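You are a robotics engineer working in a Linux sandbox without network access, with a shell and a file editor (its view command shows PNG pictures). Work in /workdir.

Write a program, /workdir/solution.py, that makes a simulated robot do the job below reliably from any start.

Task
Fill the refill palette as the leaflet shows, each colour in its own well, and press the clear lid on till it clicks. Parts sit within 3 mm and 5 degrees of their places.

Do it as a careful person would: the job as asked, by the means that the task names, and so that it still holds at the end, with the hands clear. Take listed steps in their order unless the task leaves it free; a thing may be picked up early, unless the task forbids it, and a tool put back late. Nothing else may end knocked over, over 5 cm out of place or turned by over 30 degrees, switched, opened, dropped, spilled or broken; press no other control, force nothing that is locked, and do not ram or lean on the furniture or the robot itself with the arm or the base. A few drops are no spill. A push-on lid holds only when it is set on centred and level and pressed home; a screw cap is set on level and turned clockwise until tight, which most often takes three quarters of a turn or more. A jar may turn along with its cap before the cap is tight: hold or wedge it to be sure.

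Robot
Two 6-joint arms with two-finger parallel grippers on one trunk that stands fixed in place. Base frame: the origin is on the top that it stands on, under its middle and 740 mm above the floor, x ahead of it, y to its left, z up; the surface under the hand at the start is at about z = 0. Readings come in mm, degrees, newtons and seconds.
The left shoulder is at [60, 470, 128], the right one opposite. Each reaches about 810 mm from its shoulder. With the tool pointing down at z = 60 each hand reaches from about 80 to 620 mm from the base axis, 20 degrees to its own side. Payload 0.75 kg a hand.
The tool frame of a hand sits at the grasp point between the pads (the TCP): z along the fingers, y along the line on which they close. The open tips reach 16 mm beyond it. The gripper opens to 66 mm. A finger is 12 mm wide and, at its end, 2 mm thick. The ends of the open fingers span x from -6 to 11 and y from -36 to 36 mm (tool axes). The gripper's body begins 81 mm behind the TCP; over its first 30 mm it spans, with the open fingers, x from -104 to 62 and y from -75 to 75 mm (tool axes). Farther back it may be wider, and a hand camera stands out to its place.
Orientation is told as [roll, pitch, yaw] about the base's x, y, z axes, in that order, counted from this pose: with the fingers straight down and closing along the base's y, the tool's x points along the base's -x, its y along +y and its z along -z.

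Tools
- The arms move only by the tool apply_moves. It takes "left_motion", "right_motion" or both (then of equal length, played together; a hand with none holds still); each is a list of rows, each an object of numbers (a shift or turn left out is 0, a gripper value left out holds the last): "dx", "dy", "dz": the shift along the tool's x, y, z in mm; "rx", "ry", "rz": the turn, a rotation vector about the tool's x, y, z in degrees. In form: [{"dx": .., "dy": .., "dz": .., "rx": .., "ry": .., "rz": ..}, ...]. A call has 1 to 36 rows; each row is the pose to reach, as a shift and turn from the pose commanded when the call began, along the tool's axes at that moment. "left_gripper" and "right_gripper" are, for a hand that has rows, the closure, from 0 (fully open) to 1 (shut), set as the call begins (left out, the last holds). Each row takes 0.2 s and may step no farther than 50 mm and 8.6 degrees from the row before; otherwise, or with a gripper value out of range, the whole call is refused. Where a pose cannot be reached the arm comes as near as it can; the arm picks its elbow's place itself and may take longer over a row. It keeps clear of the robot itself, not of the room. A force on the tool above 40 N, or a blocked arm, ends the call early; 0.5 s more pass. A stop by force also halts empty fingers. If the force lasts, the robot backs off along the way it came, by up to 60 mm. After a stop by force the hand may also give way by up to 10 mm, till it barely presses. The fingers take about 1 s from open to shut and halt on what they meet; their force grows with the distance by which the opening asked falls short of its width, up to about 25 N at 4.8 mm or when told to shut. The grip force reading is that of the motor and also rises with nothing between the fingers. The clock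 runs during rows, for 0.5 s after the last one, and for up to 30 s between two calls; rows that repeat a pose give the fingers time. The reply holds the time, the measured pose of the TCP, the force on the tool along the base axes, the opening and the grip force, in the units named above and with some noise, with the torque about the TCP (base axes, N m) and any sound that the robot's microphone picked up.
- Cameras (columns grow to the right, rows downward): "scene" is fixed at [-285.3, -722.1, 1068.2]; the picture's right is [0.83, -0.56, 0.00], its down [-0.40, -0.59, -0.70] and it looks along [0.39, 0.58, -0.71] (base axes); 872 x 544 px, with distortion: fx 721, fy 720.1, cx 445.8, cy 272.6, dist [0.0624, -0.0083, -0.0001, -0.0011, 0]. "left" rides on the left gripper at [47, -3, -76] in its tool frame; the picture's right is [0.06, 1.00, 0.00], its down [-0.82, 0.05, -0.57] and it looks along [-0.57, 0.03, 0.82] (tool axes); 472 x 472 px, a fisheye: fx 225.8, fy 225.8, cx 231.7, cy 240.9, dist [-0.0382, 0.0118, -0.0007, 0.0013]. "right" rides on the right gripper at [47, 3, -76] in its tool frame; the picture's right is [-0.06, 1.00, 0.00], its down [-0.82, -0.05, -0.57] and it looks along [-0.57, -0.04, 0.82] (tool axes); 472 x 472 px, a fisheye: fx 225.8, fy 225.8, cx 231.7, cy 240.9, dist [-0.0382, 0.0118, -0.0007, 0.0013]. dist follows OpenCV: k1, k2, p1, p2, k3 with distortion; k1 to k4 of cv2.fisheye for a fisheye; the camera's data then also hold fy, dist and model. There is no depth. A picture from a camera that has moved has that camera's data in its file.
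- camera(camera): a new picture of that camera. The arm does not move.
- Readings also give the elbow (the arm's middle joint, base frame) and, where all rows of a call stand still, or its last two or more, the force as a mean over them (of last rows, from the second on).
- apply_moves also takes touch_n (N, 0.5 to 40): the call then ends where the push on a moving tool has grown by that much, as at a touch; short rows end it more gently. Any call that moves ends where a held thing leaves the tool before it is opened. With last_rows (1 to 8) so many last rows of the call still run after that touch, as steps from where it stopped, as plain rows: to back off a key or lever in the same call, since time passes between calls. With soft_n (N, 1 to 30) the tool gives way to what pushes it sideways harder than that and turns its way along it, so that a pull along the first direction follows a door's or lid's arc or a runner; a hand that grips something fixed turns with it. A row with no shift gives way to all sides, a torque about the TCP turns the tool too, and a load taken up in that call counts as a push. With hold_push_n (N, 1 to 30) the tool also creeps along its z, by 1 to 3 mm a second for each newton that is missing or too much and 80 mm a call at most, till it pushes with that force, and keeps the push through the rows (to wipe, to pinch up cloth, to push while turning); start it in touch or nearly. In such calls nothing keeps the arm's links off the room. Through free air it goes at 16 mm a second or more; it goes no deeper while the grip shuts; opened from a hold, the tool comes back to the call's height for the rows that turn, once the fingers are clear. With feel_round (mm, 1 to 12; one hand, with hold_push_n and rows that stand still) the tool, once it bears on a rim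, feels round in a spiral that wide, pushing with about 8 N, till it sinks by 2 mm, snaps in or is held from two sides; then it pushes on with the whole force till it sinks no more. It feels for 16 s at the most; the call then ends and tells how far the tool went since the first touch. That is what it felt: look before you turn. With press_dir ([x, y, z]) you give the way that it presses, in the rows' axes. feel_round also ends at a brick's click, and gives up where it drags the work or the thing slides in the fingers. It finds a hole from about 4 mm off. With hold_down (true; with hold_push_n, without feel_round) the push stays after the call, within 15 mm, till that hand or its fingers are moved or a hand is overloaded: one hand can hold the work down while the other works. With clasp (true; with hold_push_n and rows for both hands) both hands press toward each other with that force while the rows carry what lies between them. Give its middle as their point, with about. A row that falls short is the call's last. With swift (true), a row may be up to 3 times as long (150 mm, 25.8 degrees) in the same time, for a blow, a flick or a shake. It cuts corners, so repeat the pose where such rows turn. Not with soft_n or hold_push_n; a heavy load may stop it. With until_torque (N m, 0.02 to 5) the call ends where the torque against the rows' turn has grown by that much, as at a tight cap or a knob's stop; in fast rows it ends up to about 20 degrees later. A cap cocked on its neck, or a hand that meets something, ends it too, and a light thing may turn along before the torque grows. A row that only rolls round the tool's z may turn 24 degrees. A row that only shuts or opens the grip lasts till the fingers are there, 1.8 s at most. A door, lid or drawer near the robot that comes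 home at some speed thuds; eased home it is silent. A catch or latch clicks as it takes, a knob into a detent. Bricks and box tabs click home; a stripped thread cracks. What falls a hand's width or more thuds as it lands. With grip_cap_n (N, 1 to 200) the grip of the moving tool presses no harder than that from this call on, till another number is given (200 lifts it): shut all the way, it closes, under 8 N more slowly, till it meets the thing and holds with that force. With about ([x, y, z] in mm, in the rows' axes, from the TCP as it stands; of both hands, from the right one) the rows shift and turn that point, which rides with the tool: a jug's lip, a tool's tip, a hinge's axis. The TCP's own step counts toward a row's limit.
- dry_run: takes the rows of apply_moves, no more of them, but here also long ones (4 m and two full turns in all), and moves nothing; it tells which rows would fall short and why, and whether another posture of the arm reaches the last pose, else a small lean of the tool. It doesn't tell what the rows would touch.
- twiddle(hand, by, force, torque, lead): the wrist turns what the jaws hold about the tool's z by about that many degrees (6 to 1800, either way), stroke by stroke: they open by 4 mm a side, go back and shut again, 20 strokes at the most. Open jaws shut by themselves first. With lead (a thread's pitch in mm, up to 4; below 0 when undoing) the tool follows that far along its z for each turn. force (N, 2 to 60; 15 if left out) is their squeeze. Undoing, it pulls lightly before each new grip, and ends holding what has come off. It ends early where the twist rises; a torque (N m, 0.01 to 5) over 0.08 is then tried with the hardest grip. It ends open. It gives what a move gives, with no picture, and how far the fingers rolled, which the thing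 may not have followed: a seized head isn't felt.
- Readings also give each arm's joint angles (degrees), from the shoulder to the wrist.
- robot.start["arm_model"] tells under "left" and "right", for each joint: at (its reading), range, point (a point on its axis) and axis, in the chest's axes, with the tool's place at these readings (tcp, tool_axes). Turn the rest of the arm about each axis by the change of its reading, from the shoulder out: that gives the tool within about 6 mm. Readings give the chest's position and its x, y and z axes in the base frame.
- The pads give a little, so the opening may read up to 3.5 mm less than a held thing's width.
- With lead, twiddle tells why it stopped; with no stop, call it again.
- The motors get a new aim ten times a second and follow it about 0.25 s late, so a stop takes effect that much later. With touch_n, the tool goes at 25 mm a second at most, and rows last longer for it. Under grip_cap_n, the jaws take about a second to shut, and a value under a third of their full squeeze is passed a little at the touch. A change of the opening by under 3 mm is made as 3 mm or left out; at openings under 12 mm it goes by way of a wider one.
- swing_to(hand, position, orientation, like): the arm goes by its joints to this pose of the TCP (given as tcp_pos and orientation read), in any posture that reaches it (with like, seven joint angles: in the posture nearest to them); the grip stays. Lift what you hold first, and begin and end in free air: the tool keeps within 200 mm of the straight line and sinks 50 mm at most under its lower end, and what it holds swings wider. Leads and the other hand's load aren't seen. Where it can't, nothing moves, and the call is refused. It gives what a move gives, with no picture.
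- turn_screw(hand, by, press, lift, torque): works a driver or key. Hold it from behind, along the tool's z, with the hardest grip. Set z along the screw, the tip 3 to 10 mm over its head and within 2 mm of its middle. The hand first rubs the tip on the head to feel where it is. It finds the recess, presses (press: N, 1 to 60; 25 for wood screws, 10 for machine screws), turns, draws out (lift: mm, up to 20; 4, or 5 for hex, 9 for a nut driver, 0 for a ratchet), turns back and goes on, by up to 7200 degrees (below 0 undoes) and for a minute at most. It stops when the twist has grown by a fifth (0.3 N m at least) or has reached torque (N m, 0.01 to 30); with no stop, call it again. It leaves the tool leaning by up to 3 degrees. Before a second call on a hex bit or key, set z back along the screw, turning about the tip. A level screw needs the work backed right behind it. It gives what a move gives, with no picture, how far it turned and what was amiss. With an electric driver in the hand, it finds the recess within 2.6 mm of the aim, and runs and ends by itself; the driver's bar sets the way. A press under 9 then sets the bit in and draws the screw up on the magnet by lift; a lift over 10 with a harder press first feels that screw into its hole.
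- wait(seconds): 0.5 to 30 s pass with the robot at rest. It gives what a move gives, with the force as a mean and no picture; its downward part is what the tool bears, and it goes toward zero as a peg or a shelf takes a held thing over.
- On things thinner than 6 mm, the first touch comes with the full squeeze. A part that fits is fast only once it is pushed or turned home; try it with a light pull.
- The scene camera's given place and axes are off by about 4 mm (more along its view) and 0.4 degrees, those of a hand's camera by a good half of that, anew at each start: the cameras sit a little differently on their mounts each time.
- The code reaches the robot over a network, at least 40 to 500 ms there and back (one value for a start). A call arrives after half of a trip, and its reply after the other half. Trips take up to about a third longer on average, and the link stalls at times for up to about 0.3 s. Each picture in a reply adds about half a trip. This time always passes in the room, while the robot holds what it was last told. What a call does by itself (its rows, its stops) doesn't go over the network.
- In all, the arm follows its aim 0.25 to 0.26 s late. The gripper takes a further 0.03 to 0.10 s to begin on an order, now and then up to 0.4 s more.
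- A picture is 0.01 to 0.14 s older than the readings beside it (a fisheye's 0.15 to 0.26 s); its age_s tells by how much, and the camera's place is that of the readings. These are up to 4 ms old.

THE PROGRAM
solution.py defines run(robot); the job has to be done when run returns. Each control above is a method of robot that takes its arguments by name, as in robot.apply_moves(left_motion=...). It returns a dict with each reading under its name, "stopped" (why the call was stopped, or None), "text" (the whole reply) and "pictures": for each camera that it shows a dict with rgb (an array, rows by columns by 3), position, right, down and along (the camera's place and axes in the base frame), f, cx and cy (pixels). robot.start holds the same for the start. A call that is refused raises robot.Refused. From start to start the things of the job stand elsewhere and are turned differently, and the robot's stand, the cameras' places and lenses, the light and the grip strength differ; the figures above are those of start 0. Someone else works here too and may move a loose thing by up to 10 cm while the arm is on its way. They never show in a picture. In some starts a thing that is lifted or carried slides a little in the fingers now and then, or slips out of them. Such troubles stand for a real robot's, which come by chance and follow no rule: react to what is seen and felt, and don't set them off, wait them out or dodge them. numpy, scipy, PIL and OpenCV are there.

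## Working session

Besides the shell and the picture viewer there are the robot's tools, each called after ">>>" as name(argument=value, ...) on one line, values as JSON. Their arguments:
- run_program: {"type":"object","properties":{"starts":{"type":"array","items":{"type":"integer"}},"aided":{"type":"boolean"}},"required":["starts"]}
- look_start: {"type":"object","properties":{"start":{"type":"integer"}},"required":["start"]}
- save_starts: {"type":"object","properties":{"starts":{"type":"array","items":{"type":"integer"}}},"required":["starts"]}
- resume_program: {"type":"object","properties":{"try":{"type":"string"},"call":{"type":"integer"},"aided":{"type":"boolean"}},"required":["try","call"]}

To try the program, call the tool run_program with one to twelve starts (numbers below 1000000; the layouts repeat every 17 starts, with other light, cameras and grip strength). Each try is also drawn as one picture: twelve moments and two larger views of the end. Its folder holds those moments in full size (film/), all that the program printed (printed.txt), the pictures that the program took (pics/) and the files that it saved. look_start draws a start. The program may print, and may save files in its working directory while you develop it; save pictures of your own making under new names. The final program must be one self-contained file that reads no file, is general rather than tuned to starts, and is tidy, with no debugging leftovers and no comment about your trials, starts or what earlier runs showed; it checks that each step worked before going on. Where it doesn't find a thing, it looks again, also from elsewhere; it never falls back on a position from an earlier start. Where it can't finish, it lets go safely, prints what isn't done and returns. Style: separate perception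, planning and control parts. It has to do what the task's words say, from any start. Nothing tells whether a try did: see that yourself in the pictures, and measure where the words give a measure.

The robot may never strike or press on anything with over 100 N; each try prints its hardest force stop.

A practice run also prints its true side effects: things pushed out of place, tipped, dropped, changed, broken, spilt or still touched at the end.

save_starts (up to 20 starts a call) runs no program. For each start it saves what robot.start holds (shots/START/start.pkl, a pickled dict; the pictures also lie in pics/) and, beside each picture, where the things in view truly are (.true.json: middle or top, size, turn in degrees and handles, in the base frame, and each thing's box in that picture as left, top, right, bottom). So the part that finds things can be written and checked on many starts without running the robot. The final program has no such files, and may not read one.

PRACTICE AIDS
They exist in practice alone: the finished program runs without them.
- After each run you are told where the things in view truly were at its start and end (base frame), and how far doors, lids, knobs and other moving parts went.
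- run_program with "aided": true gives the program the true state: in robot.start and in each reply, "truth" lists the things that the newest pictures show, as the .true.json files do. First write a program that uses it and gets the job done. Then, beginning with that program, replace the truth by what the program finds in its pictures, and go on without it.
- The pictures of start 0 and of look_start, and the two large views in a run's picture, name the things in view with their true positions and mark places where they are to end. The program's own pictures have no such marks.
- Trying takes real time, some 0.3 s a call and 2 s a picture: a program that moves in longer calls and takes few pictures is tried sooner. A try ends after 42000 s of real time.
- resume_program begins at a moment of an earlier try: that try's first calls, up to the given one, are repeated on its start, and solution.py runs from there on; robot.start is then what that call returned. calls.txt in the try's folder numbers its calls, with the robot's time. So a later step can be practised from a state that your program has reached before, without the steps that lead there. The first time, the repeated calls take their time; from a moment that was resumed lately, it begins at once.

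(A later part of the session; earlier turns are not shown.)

View /workdir/tmp/a.png

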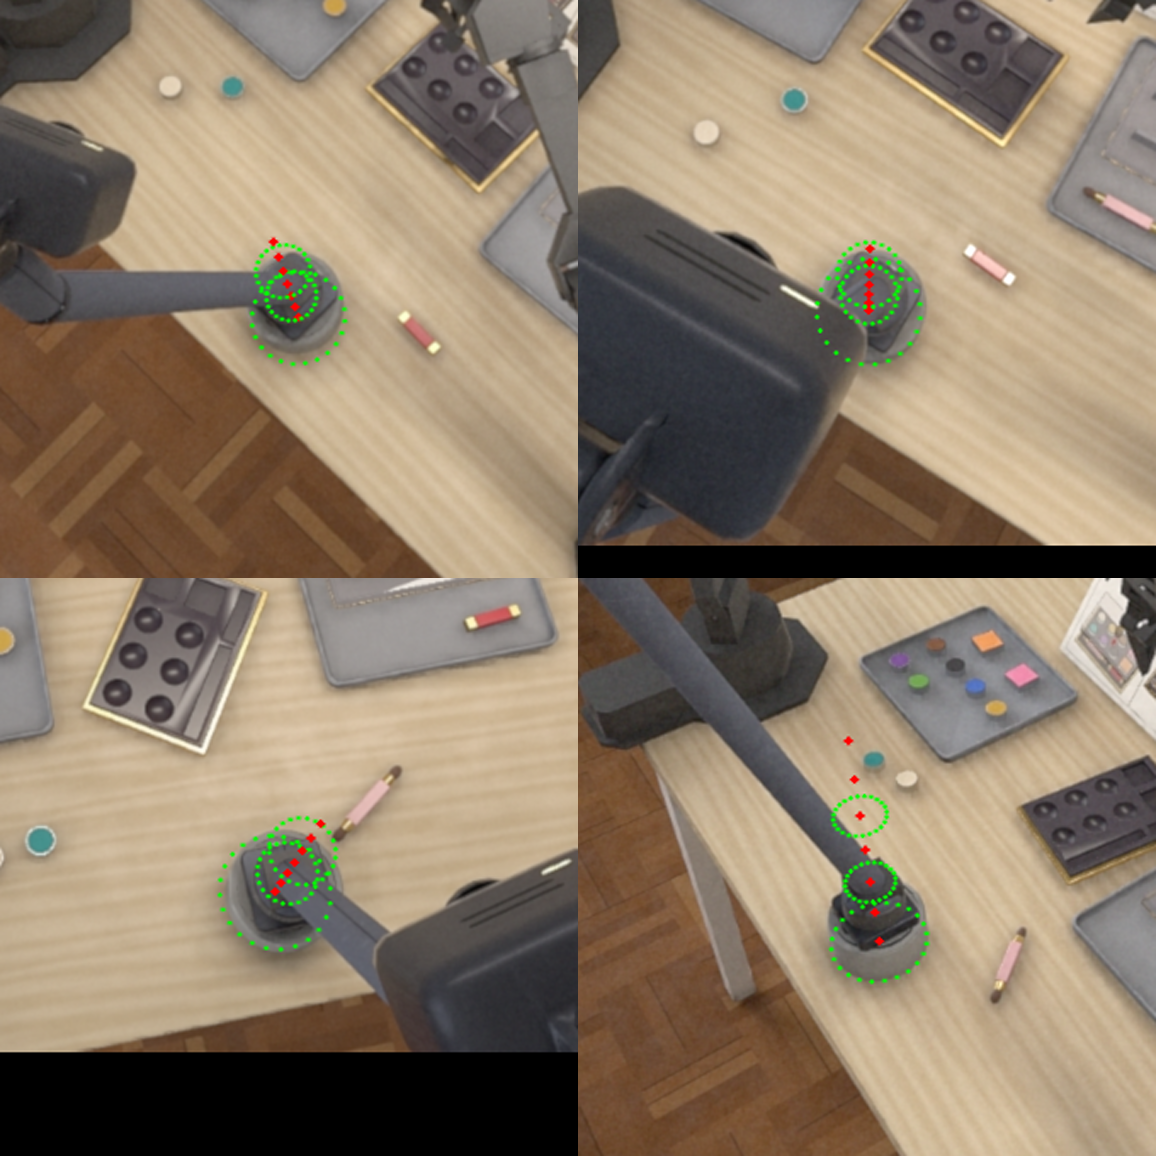

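```bash
cd /workdir && ls . src dev && wc -l src/* && cat src/p0* src/p1*
```

```text
.:
dev
pics
runs
shots
solution.py
src
start0
tmp

dev:
base0.py
base1.py
build.sh
cam0.py
ctl0.py
head1.py
j1.py
j2.py
j3.py
j4.py
j5.py
kin0.py
lib.py
plot.py
sheet.py
t1.py
t10.py
t2.pkl
t2.py
t3.py
t4.py
t5.py
t6.py
t7.py
t8.py
t9.py
u1.py
u2.pkl
u2.py
u3.py
u4.py
u5.py
u6.py
u7.py
u8.py
v1.py
v2.py
v3.py
v4.py
v5.py
v6.py
v7.py
v8.py
v9.py
w1.py
w2.py
w3.py
wrap.py
x1.py
x10.py
x11.py
x2.py
x3.py
x4.py
x5.py
x6.py
x7.py
x8.py
x9.py

src:
p0_geometry.py
p1_shapes.py
p2_views.py
p3_finding.py
p4_arm_model.py
p5_planning.py
p6_control.py
p7_job.py
  100 src/p0_geometry.py
  213 src/p1_shapes.py
  202 src/p2_views.py
  253 src/p3_finding.py
  113 src/p4_arm_model.py
  277 src/p5_planning.py
  182 src/p6_control.py
  425 src/p7_job.py
 1765 total
"""Fill the refill palette as its leaflet shows and press the clear lid on.

Parts: geometry and the shapes of the things, perception, planning, control, and the job itself.
Lengths are in mm and angles in degrees; poses are 4 x 4 matrices.
"""
import copy
from dataclasses import dataclass

import cv2
import numpy as np
from scipy.optimize import least_squares, linear_sum_assignment
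from scipy.spatial.transform import Rotation

# ======================================================================================
# Geometry
# ======================================================================================

TOOL_DOWN = np.diag([-1.0, 1.0, -1.0])


def pose(position=(0.0, 0.0, 0.0), rotation=np.eye(3)):
    matrix = np.eye(4)
    matrix[:3, :3] = rotation
    matrix[:3, 3] = position
    return matrix


def turn(rotvec):
    return cv2.Rodrigues(np.radians(np.asarray(rotvec, float)))[0]


def turn_vector(rotation):
    return Rotation.from_matrix(rotation).as_rotvec(degrees=True)


def from_vector(v):
    return pose(v[:3], turn(v[3:]))


def to_vector(matrix):
    return np.r_[matrix[:3, 3], turn_vector(matrix[:3, :3])]


def invert(matrix):
    return pose(-matrix[:3, :3].T @ matrix[:3, 3], matrix[:3, :3].T)


def apply(matrix, points):
    return np.asarray(points, float) @ matrix[:3, :3].T + matrix[:3, 3]


def flat_pose(x, y, z=0.0, yaw=0.0):
    return pose((x, y, z), turn((0.0, 0.0, yaw)))


def down_pose(x, y, z, yaw):
    """Tool pose with the fingers straight down."""
    return pose((x, y, z), turn((0.0, 0.0, yaw)) @ TOOL_DOWN)


def raised(matrix, height):
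    return pose((0.0, 0.0, height)) @ matrix


def levelled(matrix, z):
    return flat_pose(*matrix[:2, 3], z, yaw_of(matrix))


def yaw_of(matrix):
    return float(np.degrees(np.arctan2(-matrix[0, 1], matrix[1, 1])))


def tilt_of(matrix):
    return float(np.degrees(np.arccos(min(1.0, abs(matrix[2, 2])))))


def wrap(angle, period=360.0):
    return (angle + period / 2) % period - period / 2


def unit(vectors):
    return vectors / (np.linalg.norm(vectors, axis=-1, keepdims=True) + 1e-12)


def pose_change(after, before):
    """Shift of the origin and turn, both along the base axes."""
    return np.r_[after[:3, 3] - before[:3, 3], turn_vector(after[:3, :3] @ before[:3, :3].T)]


def is_near(first, second, distance, angle):
    """Whether two poses agree, but for their height."""
    change = pose_change(first, second)
    return np.hypot(*change[:2]) < distance and np.linalg.norm(change[3:]) < angle


def nearest_rotation(columns):
    u, _, vt = np.linalg.svd(np.array(columns, float).T)
    return u @ vt


# ======================================================================================
# Shapes of the things. A thing's frame lies in the middle of its underside, x along its length.
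# ======================================================================================


@dataclass(frozen=True)
class Shape:
    half: tuple        # half length and half width
    height: float
    period: float      # turn after which it looks the same; 0 if it is round
    face: tuple        # half length and half width of the coloured top
    face_depth: float  # how far the colour reaches down the long sides
    grip_width: float
    grip_depth: float  # how far the fingertips reach down it
    seat_depth: float  # how far it sinks below the palette's top


@dataclass(frozen=True)
class Well:
    shape: Shape
    x: float
    y: float


@dataclass(frozen=True)
class Kind:
    name: str
    shape: Shape
    colours: tuple     # as shares of the table's red, green and blue; several where it shines


ROUND_PAN = Shape((13.0, 13.0), 13.0, 0.0, (12.0, 12.0), 0.5, 26.0, 6.0, 6.0)
SQUARE_PAN = Shape((16.0, 16.0), 13.0, 90.0, (15.0, 15.0), 0.5, 32.0, 6.0, 6.0)
BRUSH = Shape((48.0, 6.0), 12.0, 180.0, (24.4, 5.7), 12.0, 12.0, 6.0, 4.0)
GLOSS = Shape((27.0, 6.0), 12.0, 180.0, (18.2, 5.5), 12.0, 12.0, 6.0, 4.0)
LID = Shape((89.0, 62.0), 39.0, 180.0, (11.0, 11.0), 10.0, 22.5, 12.0, 6.0)

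REFILLS = (
    Kind("cream eyeshadow", ROUND_PAN, ((1.15, 1.22, 1.33),)),
    Kind("gold eyeshadow", ROUND_PAN, ((1.0, 0.86, 0.37),)),
    Kind("brown eyeshadow", ROUND_PAN, ((0.55, 0.385, 0.34),)),
    Kind("teal eyeshadow", ROUND_PAN, ((0.21, 0.71, 0.9),)),
    Kind("purple eyeshadow", ROUND_PAN, ((0.55, 0.36, 1.05),)),
    Kind("black eyeshadow", ROUND_PAN, ((0.255, 0.28, 0.36),)),
    Kind("blue eyeshadow", ROUND_PAN, ((0.3, 0.53, 1.37),)),
    Kind("green eyeshadow", ROUND_PAN, ((0.48, 0.88, 0.45),)),
    Kind("pink blusher", SQUARE_PAN, ((1.21, 0.68, 1.17),)),
    Kind("orange blusher", SQUARE_PAN, ((1.2, 0.78, 0.5),)),
    Kind("brush", BRUSH, ((1.1, 0.9, 1.18), (1.16, 1.1, 1.38))),
    Kind("lip gloss", GLOSS, ((0.88, 0.22, 0.34), (0.7, 0.1, 0.18), (0.95, 0.42, 0.56), (1.05, 0.65, 0.84))),
)
CLEAR_LID = Kind("clear lid", LID, ((0.8, 0.7, 0.42), (1.0, 0.96, 0.7), (1.2, 1.3, 1.05), (1.2, 1.4, 1.4), (1.2, 1.45, 1.8)))

PALETTE_HALF = (90.0, 63.0)
INSERT_HALF = (85.0, 58.0)
LEDGE_HEIGHT = 8.0
PALETTE_HEIGHT = 14.0
WELL_PLAY = 1.5
WELLS = ([Well(ROUND_PAN, x, y) for y in (36.0, -7.0) for x in (-65.0, -25.0, 15.0)]
         + [Well(SQUARE_PAN, 59.0, 36.0), Well(SQUARE_PAN, 59.0, -7.0),
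            Well(BRUSH, -31.0, -44.0), Well(GLOSS, 52.0, -44.0)])
LID_WELL = Well(LID, 0.0, 0.0)
LID_INSIDE_HALF = (86.0, 59.0)
LID_LINE_HEIGHT = 3.0
LID_DEPTH = 17.0           # without its knob
LID_REST = 8.0             # height at which it lies on its tray
TRAY_FLOOR = 4.0

# The leaflet's frame lies in the middle of its lower edge, with y up the page and z towards the reader.
LEAFLET_HALF = (210.0, 152.5)
LEAFLET_SLOPE = 60.0
DIAGRAM_CENTRE = (134.0, 64.7, 0.0)     # of the view from above
DIAGRAM_SCALE = 0.688

FULL_OPENING = 66.0
FINGERTIP = np.array([3.0, 0.0, 17.4])
# Seen from the hand's camera, with y counted outward from the finger's inner face.
FINGER_SILHOUETTE = np.array([[14.04, 13.48, -10.0], [8.35, 2.38, 17.37], [7.5, 0.0, 17.37],
                              [-1.25, 0.0, 17.37], [-14.9, 3.78, -20.0]])
FINGER_COVER = np.array([[10.0, -0.7, 18.3], [-2.5, -0.7, 18.3], [-26.0, 4.5, -45.0], [-26.0, 4.5, -70.0],
                         [-10.0, 70.0, -70.0], [19.0, 70.0, -35.0], [19.0, 25.0, -25.0], [15.5, 13.0, -10.0]])


@dataclass(frozen=True)
class Mark:
    """How an edge shows, going outward: as a step or a thin line towards a colour, or as the end of a face."""
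    style: str
    cue: tuple
    least: float


WELL_RIM = Mark("step", (0.33, 0.33, 0.33), 0.012)
INSERT_SIDE = Mark("step", (1.0, 0.0, 0.0), 0.02)
BASE_SIDE = Mark("step", (-0.6, 0.0, 1.0), 0.012)
FINGER_SIDE = Mark("step", (0.33, 0.33, 0.33), 0.04)
LID_WALL = Mark("step", (-0.33, -0.33, -0.33), 0.008)
GOLD_LINE = Mark("line", (1.0, 0.0, -0.8), 0.008)
PAPER_END = Mark("step", (0.0, 0.0, -1.0), 0.03)
PRINT_END = Mark("step", (0.0, 0.0, 1.0), 0.1)
FACE_END = Mark("face", (), 0.012)


@dataclass
class Edges:
    """Points on edges that run anticlockwise round a face."""
    points: np.ndarray
    tangents: np.ndarray
    mark: Mark

    def only(self, keep):
        return Edges(self.points[keep], self.tangents[keep], self.mark)

    def moved(self, placed):
        return Edges(apply(placed, self.points), self.tangents @ placed[:3, :3].T, self.mark)

    def facing(self, eye):
        """How far the eye is outside each edge."""
        return np.sum((eye - self.points) * np.cross(self.tangents, (0.0, 0.0, 1.0)), axis=1)

    def dropped(self, eye, depth):
        """The silhouette of a block: where a side is in view, its lower edge bounds it."""
        points = self.points.copy()
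        points[self.facing(eye) > 0, 2] -= depth
        return Edges(points, self.tangents, self.mark)


def box_corners(centre, half):
    return np.array(centre) + np.array([[-1, -1, 0], [1, -1, 0], [1, 1, 0], [-1, 1, 0]]) * (*half, 0.0)


def outline(shape):
    """Corners of a box a little larger than the thing."""
    return np.vstack([box_corners((0.0, 0.0, z), np.add(shape.half, 1.5)) for z in (0.0, shape.height)])


def nearest_alike(placed, other, shape):
    """The pose, turned so that the thing looks the same and lies most nearly like the other pose."""
    off = wrap(yaw_of(other) - yaw_of(placed))
    return placed @ flat_pose(0.0, 0.0, 0.0, off - wrap(off, shape.period) if shape.period else off)


def line_edges(first, last, mark, spacing, margin):
    length = np.linalg.norm(last - first)
    along = np.linspace(margin, length - margin, max(2, int((length - 2 * margin) / spacing) + 1))
    tangents = np.tile((last - first) / length, (len(along), 1))
    return Edges(first + tangents * along[:, None], tangents, mark)


def box_edges(centre, half, mark, spacing, margin):
    """The four sides of a rectangle, beginning with a short one."""
    corners = box_corners(centre, half)
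    return [line_edges(corners[i - 1], corners[i], mark, spacing, margin) for i in range(4)]


def circle_edges(centre, radius, mark, count):
    angles = (np.arange(count) + 0.5) * 2 * np.pi / count
    outward = np.stack([np.cos(angles), np.sin(angles), np.zeros(count)], axis=1)
    return [Edges(np.array(centre) + radius * outward, np.cross((0.0, 0.0, 1.0), outward), mark)]


def face_edges(eye, shape, spacing=1.5):
    centre = (0.0, 0.0, shape.height)
    if not shape.period:
        rim, = circle_edges(centre, shape.face[0], FACE_END, int(6 * shape.face[0] / spacing))
        return [rim.dropped(eye, shape.face_depth)]
    ends = box_edges(centre, shape.face, FACE_END, spacing * shape.face[1] / shape.face[0], 1.5)[::2]
    sides = box_edges(centre, shape.face, FACE_END, spacing, 1.5)[1::2]
    return ends + [side.dropped(eye, shape.face_depth) for side in sides]


def well_edges(well):
    centre, half = (well.x, well.y, PALETTE_HEIGHT), np.add(well.shape.half, WELL_PLAY)
    if not well.shape.period:
        return circle_edges(centre, half[0], WELL_RIM, 24)
    return box_edges(centre, half, WELL_RIM, 4.0, 3.0)


def insert_edges(eye):
    sides = box_edges((0.0, 0.0, PALETTE_HEIGHT), INSERT_HALF, INSERT_SIDE, 4.0, 4.0)
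    return [side.dropped(eye, PALETTE_HEIGHT - LEDGE_HEIGHT) for side in sides]


def palette_edges(eye, empty_wells, seated):
    """The palette's outline, its empty wells, and the (shape, pose) of the parts in the others."""
    edges = insert_edges(eye)
    for side in box_edges((0.0, 0.0, LEDGE_HEIGHT), PALETTE_HALF, BASE_SIDE, 4.0, 4.0):
        hidden_width = -side.facing(eye)[0] * (PALETTE_HEIGHT - LEDGE_HEIGHT) / max(eye[2] - PALETTE_HEIGHT, 1.0)
        if hidden_width < PALETTE_HALF[0] - INSERT_HALF[0] - 1.5:
            edges.append(side.dropped(eye, LEDGE_HEIGHT))
    for well in empty_wells:
        edges += well_edges(well)
    for shape, placed in seated:
        edges += [side.moved(placed) for side in face_edges(apply(invert(placed), eye), shape, 4.0)]
    return edges


def lid_edges():
    return (box_edges((0.0, 0.0, LID_LINE_HEIGHT), LID.half, GOLD_LINE, 3.0, 4.0)
            + box_edges((0.0, 0.0, 0.0), LID_INSIDE_HALF, LID_WALL, 3.0, 4.0))


def leaflet_edges(margin=0.0):
    return box_edges((0.0, LEAFLET_HALF[1], 0.0), np.add(LEAFLET_HALF, margin), PAPER_END, 15.0, 15.0 + margin)


def finger_edges(opening):
    corners = FINGER_SILHOUETTE + (0.0, opening / 2, 0.0)
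    mirrored = corners * (1, -1, 1)
    lines = []
    for first, last, spacing, margin in ((0, 1, 1.9, 4.5), (2, 3, 0.85, 1.3), (3, 4, 2.1, 6.0)):
        lines.append(line_edges(corners[first], corners[last], FINGER_SIDE, spacing, margin))
        lines.append(line_edges(mirrored[last], mirrored[first], FINGER_SIDE, spacing, margin))
    return lines
```

```bash
cd /workdir && cat src/p5*
```

```text
# ======================================================================================
# Planning: what lies where, and how the hand gets at it
# ======================================================================================

APPROACH_GAP = 5.0         # between each open finger and the part
RELEASE_GAP = 3.0
CAMERA_OFFSET = 47.0       # from the fingers to the hand's camera, along the tool's x
LOOK_HEIGHT = 45.0         # of the fingertips over their place on the part
LOOKOUT_HEIGHT = 125.0
CARRY_HEIGHT = 38.0        # of a carried part's underside
PASSING_HEIGHT = 55.0      # of empty fingertips on a long way
LEAST_ROOM = 7.0
HAND_MIDDLE, HAND_HALF = (-21.0, 0.0, -81.0), (83.0, 75.0)
LEAFLET_GAP = 12.0
TRUNK_GAP = 20.0           # between the hand's outline and the trunk's axis
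TURNING_RADIUS = 175.0     # from the trunk's axis, beyond which the hand can turn any way


@dataclass(eq=False)
class Part:
    kind: Kind
    well: Well = None
    pose: np.ndarray = None     # where it was last seen
    seat: np.ndarray = None     # in the palette's frame, once it sits in its well
    blocked: tuple = ()         # yaws of the tool at which the fingers didn't get down beside it


@dataclass
class Load:
    """A part in the fingers."""
    part: Part
    held: np.ndarray            # in the tool's frame
    origin: np.ndarray          # where it was taken from


class Scene:
    """Where the things were last seen."""

    def __init__(self):
        self.refills = [Part(kind) for kind in REFILLS]
        self.lid = Part(CLEAR_LID, LID_WELL)
        self.palette = self.leaflet = None

    def contents(self, but=None):
        """The palette's empty wells, and the shapes and poses of what sits in the others."""
        seated = [part for part in self.refills if part.seat is not None]
        taken = [part.well for part in seated] + [but]
        return [well for well in WELLS if well not in taken], [(part.kind.shape, part.seat) for part in seated]

    def on_palette(self, placed):
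        return self.palette is not None and footprint_distance(self.palette, PALETTE_HALF, placed[:3, 3]) < 0

    def on_lid(self, placed):
        return self.lid.pose is not None and footprint_distance(self.lid.pose, LID.half, placed[:3, 3]) < 0

    def at_knob(self, placed):
        return self.lid.pose is not None and footprint_distance(self.lid.pose, LID.face, placed[:3, 3]) < 12.0

    def behind_leaflet(self, placed):
        if self.leaflet is None:
            return False
        across, _, ahead = apply(invert(self.leaflet), placed[:3, 3])
        return ahead < 0 and abs(across) < LEAFLET_HALF[0] + 40.0

    def in_the_open(self, placed):
        return not (self.on_palette(placed) or self.on_lid(placed) or self.behind_leaflet(placed))

    def obstacles(self, but):
        """What stands on the table: (pose, half sizes, whether it is round, height of its top)."""
        found = [] if self.palette is None else [(self.palette, PALETTE_HALF, False, PALETTE_HEIGHT)]
        for part in self.refills + [self.lid]:
            placed, shape = part.pose if part.seat is None else self.palette @ part.seat, part.kind.shape
            if part is not but and placed is not None:
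                found.append((placed, shape.half, not shape.period, placed[2, 3] + shape.height))
        return found

    def leaflet_gap(self, tool):
        """How far the hand's body stays in front of the leaflet."""
        if self.leaflet is None:
            return np.inf
        return apply(invert(self.leaflet) @ tool, box_corners(HAND_MIDDLE, HAND_HALF))[:, 2].min()

    def in_free_air(self, tool):
        """The pose, drawn back from the trunk and the leaflet till the hand can turn any way."""
        outward = tool[:3, 3] * (1, 1, 0)
        tool = pose(unit(outward) * max(0.0, TURNING_RADIUS - np.linalg.norm(outward))) @ tool
        gap = min(self.leaflet_gap(tool @ flat_pose(0.0, 0.0, 0.0, yaw)) for yaw in range(0, 360, 15))
        if gap > LEAFLET_GAP:
            return tool
        away = self.leaflet[:3, 2] * (1, 1, 0)
        return pose(away / (away @ away) * (LEAFLET_GAP - gap)) @ tool


def footprint_distance(placed, half, points, is_round=False):
    """How far the nearest of the points lies outside a thing's footprint; below 0 if inside."""
    local = apply(invert(levelled(placed, 0.0)), np.atleast_2d(points))[:, :2]
    if is_round:
        return np.linalg.norm(local, axis=1).min() - half[0]
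    outside = np.abs(local) - half
    return np.min(np.linalg.norm(np.maximum(outside, 0.0), axis=1) + np.minimum(outside.max(axis=1), 0.0))


def finger_gap(tool, opening, obstacles):
    feet = apply(tool, [[x, side * (opening / 2 + y), FINGERTIP[2]]
                        for x in (-6.0, 2.5, 11.0) for y in (0.0, 5.0) for side in (-1, 1)])
    return min((footprint_distance(placed, half, feet, is_round)
                for placed, half, is_round, top in obstacles if top > feet[:, 2].mean() + 1.0), default=np.inf)


def trunk_gap(tool):
    return footprint_distance(tool @ pose(HAND_MIDDLE), HAND_HALF, (0.0, 0.0, 0.0))


def well_pose(well):
    """Of a part that sits in the well, in the palette's frame."""
    return pose((well.x, well.y, PALETTE_HEIGHT - well.shape.seat_depth))


def turns_alike(shape):
    return [flat_pose(0.0, 0.0, 0.0, yaw) for yaw in np.arange(0.0, 360.0, shape.period or 20.0)]


def holds(shape):
    """Poses of the part in the tool's frame, the best first. The lid's round knob also lets the hand lean."""
    ways = [(yaw, pitch) for pitch in (0, 15, -15, 30, -30) for yaw in (90, 0)] if shape is LID else [(0, 0)]
    between_pads = pose(FINGERTIP - (0.0, 0.0, shape.grip_depth / 2))
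    to_underside = pose((0.0, 0.0, shape.grip_depth / 2 - shape.height))
    return [between_pads @ pose(rotation=turn((0, pitch, 0)) @ TOOL_DOWN @ turn((0, 0, yaw))) @ to_underside
            for yaw, pitch in ways]


def look_pose(grasp):
    """From here the camera looks straight down on what the fingers will grasp."""
    upright = down_pose(*grasp[:3, 3], yaw_of(grasp))
    return raised(upright @ pose((-CAMERA_OFFSET, 0.0, 0.0)), LOOK_HEIGHT)


def merit(arm, scene, part, tools, finger_room):
    """How well the arm can take up these poses, the first with its fingers beside the part; None if it can't."""
    from_trunk = min(trunk_gap(tool) for tool in tools)
    if from_trunk < TRUNK_GAP or min(scene.leaflet_gap(tool) for tool in tools) < LEAFLET_GAP:
        return None
    room = min(arm.chain.room(tool) for tool in tools)
    if room < LEAST_ROOM:
        return None
    gap = finger_gap(tools[0], part.kind.shape.grip_width + 2 * finger_room, scene.obstacles(part))
    turning = abs(wrap(yaw_of(tools[0]) - yaw_of(arm.tool)))
    return min(room, 25.0) / 10 + min(from_trunk, 60.0) / 10 + min(gap, 5.0) - turning / 120


def best_of(options):
    """The best of some (merit, option), leaving out those with no merit; None if none is left."""
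    return max((each for each in options if each[0] is not None), key=lambda each: each[0], default=(None, None))[1]


def plan_grasp(arm, scene, part, placed, held):
    """The part's pose, turned to the look-alike that is best for taking it in this hold; None if out of reach."""
    options = []
    for turned in turns_alike(part.kind.shape):
        tool = placed @ turned @ invert(held)
        score = merit(arm, scene, part, [tool, raised(tool, CARRY_HEIGHT), look_pose(tool)], APPROACH_GAP)
        if score is not None:
            score -= 8.0 * sum(abs(wrap(yaw_of(tool) - yaw, 180.0)) < 35.0 for yaw in part.blocked)
        options.append((score, placed @ turned))
    return best_of(options)


def plan_placing(arm, scene, part, held):
    """The part's pose in the palette's frame, turned so that the hand has room and its camera overlooks the palette."""
    options = []
    for turned in turns_alike(part.kind.shape):
        seat = well_pose(part.well) @ turned
        tool = scene.palette @ seat @ invert(held)
        score = merit(arm, scene, part, [tool, raised(tool, CARRY_HEIGHT)], RELEASE_GAP)
        if score is not None:
            score += 2.5 * tool[:3, 0] @ scene.palette[:3, :3] @ unit(seat[:3, 3] * (-1, -1, 0))
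        options.append((score, seat))
    return best_of(options)


def plan_taking(arms, scene, part):
    """An arm, a hold and the part's pose for it: if possible such that the part can be put in place with them."""
    second_best = None
    for held in holds(part.kind.shape):
        for arm in arms:
            placed = plan_grasp(arm, scene, part, part.pose, held)
            if placed is not None and plan_placing(arm, scene, part, held) is not None:
                return arm, held, placed
            if placed is not None and second_best is None:
                second_best = arm, held, placed
    return second_best


def plan_handover(giver, taker, scene, load, table):
    """A pose for the load on the bare table, in reach of both arms; None if there is none."""
    (points, bare), shape = table, load.part.kind.shape
    step = points[0, 1, 0] - points[0, 0, 0]
    options = []
    for yaw in np.arange(0.0, 360.0, 30.0):
        footprint = np.uint8(stencil(shape.half, yaw, step, 0.0, not shape.period) > 0.5)
        around = cv2.erode(bare, footprint, borderValue=0.0)[::5, ::5]
        for (x, y, _), margin in zip(points[::5, ::5][around > 14.0], around[around > 14.0]):
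            options.append((min(margin, 30.0) + min(np.hypot(x, y), TURNING_RADIUS) / 4 - abs(y) / 10, x, y, yaw))
    for _, x, y, yaw in sorted(options, reverse=True)[:150]:
        spot = flat_pose(x, y, 0.0, yaw)
        tool = spot @ invert(load.held)
        if (merit(giver, scene, load.part, [tool, raised(tool, CARRY_HEIGHT)], RELEASE_GAP) is not None
                and plan_grasp(taker, scene, load.part, spot, holds(shape)[0]) is not None):
            return spot
    return None


def within_reach(arm, tool):
    """The pose, drawn towards the arm's shoulder as far as it takes."""
    inward = unit((arm.chain.points[SHOULDER] - tool[:3, 3]) * (1, 1, 0))
    for _ in range(20):
        if arm.chain.room(tool) >= LEAST_ROOM:
            break
        tool = pose(10.0 * inward) @ tool
    return tool


def parked(arm):
    return down_pose(*(arm.chain.points[SHOULDER, :2] + (270.0, 0.0)), 225.0, 0.0)


def lookout_over(arm, scene, point, yaw):
    return within_reach(arm, scene.in_free_air(down_pose(*point[:2], LOOKOUT_HEIGHT, yaw)))


def lookouts(arm, scene):
    """Poses from which the arm's camera overlooks its half of the work area."""
    side = np.sign(arm.chain.points[SHOULDER, 1])
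    return [lookout_over(arm, scene, (x, side * y), side * yaw)
            for x, y, yaw in ((200, 170, 0), (320, 220, 0), (320, 20, 0), (180, 0, 0), (210, 330, 0), (260, 200, -90))]


def palette_views(arm, scene):
    """Poses that show the palette from several sides and distances."""
    bearing = arm.chain.bearing(scene.palette[:3, 3])
    views = []
    for yaw, height, back in ((0, 110, 0), (80, 75, 30), (-80, 90, 50), (-20, 70, 80)):
        position = scene.palette[:3, 3] - turn((0.0, 0.0, bearing)) @ (back, 0.0, 0.0)
        tool = down_pose(*position[:2], height, bearing + yaw) @ pose((-35.0, 0.0, 0.0))
        views.append(within_reach(arm, scene.in_free_air(tool)))
    return views


def reading_views(arm, scene):
    """Poses that show the leaflet, close up if it is known where it stands."""
    side = np.sign(arm.chain.points[SHOULDER, 1])
    target = np.array([340.0, 0.0, 60.0]) if scene.leaflet is None else apply(scene.leaflet, DIAGRAM_CENTRE)
    rotations = [turn((0.0, 0.0, -side * yaw)) @ turn((0.0, -pitch, 0.0)) @ TOOL_DOWN for yaw, pitch in ((10, 35), (25, 25))]
    views = [pose(target - rotation[:, 2] * distance, rotation) for rotation, distance in zip(rotations, (110.0, 135.0))]
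    return [tool for tool in views if arm.chain.room(tool) >= LEAST_ROOM and scene.leaflet_gap(tool) > LEAFLET_GAP]


def route(scene, start, goal, load):
    """Poses that lead the tool, with its load if it has one, over everything to the goal."""
    lowest = FINGERTIP if load is None else load.held[:3, 3]
    radius = max(45.0, 0.0 if load is None else np.hypot(*load.part.kind.shape.half) + 10.0)

    def above(tool, height):
        return raised(tool, max(0.0, height - apply(tool, lowest)[2]))

    long_way = not is_near(start, goal, 70.0, 25.0)
    stops = [above(tool, PASSING_HEIGHT if long_way and load is None else CARRY_HEIGHT) for tool in (start, goal)]
    if long_way:
        stops[1:1] = [scene.in_free_air(tool) for tool in stops]
    line = np.vstack([np.linspace(first[:3, 3], last[:3, 3], 20) for first, last in zip(stops, stops[1:])])
    tops = [top for placed, half, _, top in scene.obstacles(None if load is None else load.part)
            if footprint_distance(placed, half, line) < radius]
    kept = [goal]
    for tool in reversed([above(tool, max(tops, default=0.0) + 12.0) for tool in stops]):
        if min(np.linalg.norm(pose_change(tool, other)) for other in (kept[0], start)) > 4.0:
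            kept.insert(0, tool)
    return kept
```

```bash
cd /workdir && cat src/p6* && cat src/p4*
```

```text
# ======================================================================================
# Control
# ======================================================================================

ROW_KEYS = ("dx", "dy", "dz", "rx", "ry", "rz")
MOST_ROWS = 36
FRICTION_BAND = np.array([0.2, 0.8, 0.38, 0.2, 0.24, 0.2])   # how far a joint's aim must lead to move it
STIFFNESS = np.array([80.0, 500.0, 425.0, 19.0, 70.0, 19.5])  # N m a radian


class Setback(Exception):
    """A step didn't work, and may be tried again."""


class Arm:
    """One arm. Goals are true poses of the tool; the soft joints are led so that they come to rest there."""

    def __init__(self, robot, hand):
        self.robot, self.hand = robot, hand
        self.chain = Chain(robot.start, hand)
        self.calibration = Calibration(self.chain)
        self.trim = {1: np.zeros(6), -1: np.zeros(6)}
        self.tables, self.sounds = [], []
        self._read(robot.start)
        self.mount = invert(self.read_pose) @ told_place(robot.start["pictures"][hand])
        self.aim = self.joints + self._rest_lead(self.joints)

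    @property
    def tool(self):
        return self.calibration.tool(self.joints)

    def _read(self, reply):
        def reading(name):
            return np.array(reply[f"{self.hand}_{name}"])

        rotation = Rotation.from_euler("xyz", reading("orientation"), degrees=True).as_matrix() @ TOOL_DOWN
        self.read_pose = pose(reading("tcp_pos"), rotation)
        self.joints = self.chain.inverse(self.read_pose, reading("joint angles")[DRIVEN_JOINTS])
        self.opening = float(reading("opening"))
        self.sounds.append(str(reply.get("heard")))

    def _sag(self, joints):
        points = self.chain.pivots(joints)[1]
        outward = unit((points[WRIST] - points[SHOULDER]) * (1, 1, 0))
        elbow, wrist = (points[[ELBOW, WRIST]] - points[SHOULDER]) @ outward
        return np.array([0.0, -0.0011 * (elbow + 1.7 * wrist), -0.0017 * (wrist - elbow), 0.0, 0.0, 0.0])

    def _rest_lead(self, joints):
        """The lead of the aim at which no joint creeps."""
        return self._sag(joints) + (self.trim[1] + self.trim[-1]) / 2

    def _push_lead(self, joints, directions):
        """The lead that moves the joints with a direction and leaves the others at rest."""
        up, down = self._sag(joints) + self.trim[1] + FRICTION_BAND, self._sag(joints) + self.trim[-1] - FRICTION_BAND
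        return np.where(directions > 0, up, np.where(directions < 0, down, (up + down) / 2))

    def _follow(self, aims, opening=None):
        """Play a list of aims for the joints, one in each row; long steps are divided."""
        options = {} if opening is None else {f"{self.hand}_gripper": 1 - opening / FULL_OPENING}
        steps = []
        for before, aim in zip([self.aim] + aims, aims):
            change = pose_change(self.chain.forward(aim), self.chain.forward(before))
            count = int(max(np.linalg.norm(change[:3]) / 45.0, np.linalg.norm(change[3:]) / 8.0)) + 1
            steps += list(np.linspace(before, aim, count + 1)[1:])
        for first in range(0, len(steps), MOST_ROWS):
            origin = invert(self.chain.forward(self.aim))
            part = steps[first:first + MOST_ROWS]
            rows = [dict(zip(ROW_KEYS, to_vector(origin @ self.chain.forward(aim)).tolist())) for aim in part]
            reply = self.robot.apply_moves(**{f"{self.hand}_motion": rows}, **options)
            self._read(reply)
            self.aim = self.joints if reply["stopped"] else part[-1]
            if reply["stopped"]:
                raise Setback(f"the {self.hand} arm stopped: {reply['stopped']}")

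    def take_up(self):
        """Rise a little by an absolute command, so that the aim is known again."""
        joints = self.calibration.joints(raised(self.tool, 6.0), self.joints)
        aim = joints + self._rest_lead(joints)
        command = self.chain.forward(aim)
        orientation = Rotation.from_matrix(command[:3, :3] @ TOOL_DOWN).as_euler("xyz", degrees=True)
        self._read(self.robot.swing_to(hand=self.hand, position=command[:3, 3].tolist(),
                                       orientation=orientation.tolist(), like=np.insert(joints, 2, 0.0).tolist()))
        self.aim = aim

    def _straight(self, first, goal, step):
        """Joint angles along a straight line, with a soft start and end."""
        last = self.calibration.joints(goal)
        start = self.calibration.tool(first)
        spin = (last - first) @ self.chain.yaw_rates
        spin += wrap(yaw_of(goal) - yaw_of(start) - spin)
        lean = turn_vector(turn((0.0, 0.0, -spin)) @ goal[:3, :3] @ start[:3, :3].T)
        shift = goal[:3, 3] - start[:3, 3]
        count = int(np.ceil(np.pi / 2 * max(np.linalg.norm(shift) / step, np.hypot(spin, np.linalg.norm(lean)) / 7.5, 1)))
        path = [first]
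        for share in (1 - np.cos(np.pi * np.arange(1, count + 1) / count)) / 2:
            rotation = turn((0.0, 0.0, spin * share)) @ turn(lean * share) @ start[:3, :3]
            path.append(self.calibration.joints(pose(start[:3, 3] + shift * share, rotation), path[-1]))
        return path[1:]

    def travel(self, *goals, step=35.0, opening=None):
        path = [self.joints]
        for goal in goals:
            path += self._straight(path[-1], goal, step)
        aims = [joints + self._push_lead(joints, np.sign(joints - before)) for before, joints in zip(path, path[1:])]
        self._follow(aims + [aims[-1], path[-1] + self._rest_lead(path[-1])], opening)
        if not is_near(self.tool, goals[-1], 20.0, 8.0):
            raise Setback(f"the {self.hand} arm fell short")

    def _nudge(self, target, directions, learn=True):
        """Move only the joints with a direction to the target, and learn how much lead that takes."""
        ends = np.where(directions != 0, target, self.joints)
        self._follow([ends + self._push_lead(ends, directions)] * 2 + [ends + self._rest_lead(ends)])
        if learn:
            short = 0.4 * np.clip(target - self.joints, -FRICTION_BAND, FRICTION_BAND)
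            for direction, trim in self.trim.items():
                trim[:] = np.clip(trim + short * (directions == direction), -FRICTION_BAND / 2, FRICTION_BAND / 2)

    def settle(self, goal, point, play, twist, above):
        """Come to rest so that, when the shoulder alone lowers the tool, this point of it meets its goal.

        play (mm) and twist (degrees) are the errors allowed; above is the height at which to wait.
        """
        target = self.calibration.joints(goal, self.joints)
        slope = self.chain.jacobian(target + self.calibration.offsets, apply(goal, point))
        target[SHOULDER] += above / slope[2, SHOULDER]
        on_arrival = slope - np.outer(slope[:, SHOULDER], slope[2]) / slope[2, SHOULDER]
        allowed = np.array([play, play, above / 2, 1.2, 1.2, twist])
        effect = np.vstack([on_arrival[:2], slope[2], on_arrival[3:]]) / allowed[:, None]
        for tries in range(16):
            miss = target - self.joints
            error = effect @ miss
            if max(np.hypot(*error[:2]), np.abs(error[2:]).max()) < 1 + tries / 16:
                return
            blame = np.linalg.norm(effect, axis=0) * np.abs(miss)
            self._nudge(target, np.sign(miss) * (blame >= min(0.45, blame.max())), learn=tries > 0)
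        raise Setback(f"the {self.hand} arm doesn't come to rest where it should")

    def sink(self, point, height, within):
        """Lower a point of the tool by the shoulder alone. Gives how far above the height it came to rest."""
        directions, extra = np.eye(6)[SHOULDER], 0.0
        for _ in range(6):
            left = apply(self.tool, point)[2] - height
            if left < within or extra > 2.0:
                break
            rate = self.chain.jacobian(self.joints, apply(self.read_pose, point))[2, SHOULDER]
            self._nudge(self.joints - directions * (min(left, 9.0) + extra) / rate, -directions * np.sign(rate), False)
            extra = extra + 1.1 if apply(self.tool, point)[2] - height > left - 0.4 else 0.0
        return apply(self.tool, point)[2] - height

    def press(self, forces):
        """Push straight down with each force in turn, till one after a click. Gives whether there was a click."""
        start, first_sound = self.joints, len(self.sounds)
        lead = np.degrees(-np.degrees(self.chain.jacobian(start)[2]) / 1000 / STIFFNESS)

        def clicked():
            return any("snap" in sound or "click" in sound for sound in self.sounds[first_sound:])

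        try:
            for force in forces:
                last = clicked()
                self._follow([start + self._push_lead(start, np.sign(lead) * (force * np.abs(lead) > 0.05))
                              + force * lead] * 3)
                if last:
                    break
        except Setback:
            self.take_up()
        self._follow([self.joints + self._rest_lead(self.joints)] * 2)
        return clicked()

    def grip(self, opening):
        self._follow([self.aim] * (3 if opening else 6), opening)

    def find_camera(self):
        mount = find_mount(self._picture(), self.mount, self.opening)
        self.mount = self.mount if mount is None else mount
        return mount is not None

    def _picture(self):
        return self.robot.camera(camera=self.hand)["pictures"][self.hand]

    def look(self):
        return View(self._picture(), self.tool @ self.mount, self.tables, self.mount, self.opening)
# ======================================================================================
# Planning: the arm's kinematics
# ======================================================================================

DRIVEN_JOINTS = [0, 1, 3, 4, 5, 6]
SWIVEL, SHOULDER, ELBOW, FOREARM, WRIST, ROLL = range(6)
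EASY_POSTURE = np.array([0.0, 20.0, 50.0, 0.0, 110.0, 0.0])


class Chain:
    """One arm as its joint readings describe it."""

    def __init__(self, start, hand):
        model = start["arm_model"][hand]
        chest = pose(start["chest position"], nearest_rotation(start["chest axes"]))
        self.zero = np.array(model["at"])[DRIVEN_JOINTS]
        self.limits = np.array(model["range"])[DRIVEN_JOINTS]
        self.axes = unit(np.array(model["axis"])[DRIVEN_JOINTS]) @ chest[:3, :3].T
        self.points = apply(chest, np.array(model["point"])[DRIVEN_JOINTS])
        self.tool = chest @ pose(model["tcp"], nearest_rotation(model["tool_axes"]))
        self.yaw_rates = np.round(self.jacobian(EASY_POSTURE)[5])
        self.length = np.linalg.norm(np.diff(self.points[[SHOULDER, ELBOW, WRIST]], axis=0), axis=1).sum()
        self.wrist = apply(invert(self.tool), self.points[WRIST])

    def _links(self, joints):
        frames = [np.eye(4)]
        for axis, point, angle in zip(self.axes, self.points, joints - self.zero):
            rotation = turn(axis * angle)
            frames.append(frames[-1] @ pose(point - rotation @ point, rotation))
        return np.array(frames[1:])

    def forward(self, joints):
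        return self._links(joints)[-1] @ self.tool

    def pivots(self, joints):
        """The axes of the joints and a point on each."""
        links = self._links(joints)
        return (np.einsum("nij,nj->ni", links[:, :3, :3], self.axes),
                np.einsum("nij,nj->ni", links[:, :3, :3], self.points) + links[:, :3, 3])

    def jacobian(self, joints, point=None):
        """Shift of a point of the tool (the TCP if none is given) and turn, for a degree of each joint."""
        axes, points = self.pivots(joints)
        point = self.forward(joints)[:3, 3] if point is None else point
        return np.vstack([np.radians(np.cross(axes, point - points)).T, axes.T])

    def bearing(self, point):
        return float(np.degrees(np.arctan2(point[1] - self.points[SWIVEL, 1], point[0] - self.points[SWIVEL, 0])))

    def _posture_towards(self, goal):
        joints = EASY_POSTURE.copy()
        swivel = self.bearing(goal[:3, 3]) - self.bearing(self.forward(joints)[:3, 3])
        joints[SWIVEL] = wrap(swivel) * self.yaw_rates[SWIVEL]
        joints[ROLL] = wrap(yaw_of(goal) - yaw_of(self.forward(joints))) * self.yaw_rates[ROLL]
        return joints

    def inverse(self, goal, near=None):
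        joints = self._posture_towards(goal) if near is None else np.array(near, float)
        for _ in range(30):
            step = np.linalg.lstsq(self.jacobian(joints), pose_change(goal, self.forward(joints)), rcond=1e-6)[0]
            joints += step / max(1.0, np.abs(step).max() / 25.0)
            if np.abs(step).max() < 1e-3:
                break
        return joints

    def room(self, goal):
        """How far this pose is from a joint's limit (degrees) or the arm's full stretch (mm); below 0 if beyond."""
        slack = self.length - np.linalg.norm(apply(goal, self.wrist) - self.points[SHOULDER])
        if slack < 0:
            return slack
        joints = self.inverse(goal)
        if np.abs(pose_change(goal, self.forward(joints))).max() > 0.1:
            return -1.0
        return min(slack, np.min([joints - self.limits[:, 0], self.limits[:, 1] - joints]))


class Calibration:
    """Where the hand truly is: the offsets of the joint readings, fitted to views of the palette."""
    SPREAD = np.array([3.0, 0.5, 0.5, 3.0, 2.0, 4.0, 2.0])      # of the six offsets and the lift
    NOISE = np.array([0.3, 0.3, 0.3, 0.1, 0.1, 0.1])
    ANCHOR_DOUBT = np.array([8.0, 8.0, 1.5])

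    def __init__(self, chain):
        self.chain = chain
        self.offsets, self.lift = np.zeros(6), 0.0
        self.sightings = []

    def tool(self, joints):
        return raised(self.chain.forward(joints + self.offsets), self.lift)

    def joints(self, goal, near=None):
        seed = None if near is None else near + self.offsets
        return self.chain.inverse(raised(goal, -self.lift), seed) - self.offsets

    def add(self, joints, fit, anchor):
        """Take in a view of the palette, which the other cameras put at the anchor. Gives the palette's pose."""
        in_tool = invert(self.tool(joints)) @ fit.pose
        self.sightings.append((joints, in_tool, np.hypot(fit.doubt, self.NOISE)))
        start = np.r_[self.offsets, self.lift]
        best = least_squares(self._misses, start, args=(anchor,), loss="cauchy", f_scale=2.0, x_scale=self.SPREAD).x
        self.offsets, self.lift = best[:6], best[6]
        return levelled(self.tool(joints) @ in_tool, 0.0)

    def _misses(self, values, anchor):
        """The palette lies flat on the table in every view, and in most it lies where it lay in the last."""
        misses, last = [values / self.SPREAD], anchor
        for index, (joints, in_tool, doubt) in enumerate(self.sightings):
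            palette = raised(self.chain.forward(joints + values[:6]), values[6]) @ in_tool
            flat = levelled(palette, 0.0)
            misses.append((to_vector(invert(flat) @ palette) / doubt)[2:5])
            misses.append(to_vector(invert(last) @ flat)[[0, 1, 5]] / (doubt[[0, 1, 5]] if index else self.ANCHOR_DOUBT))
            last = flat
        return np.concatenate(misses)
```

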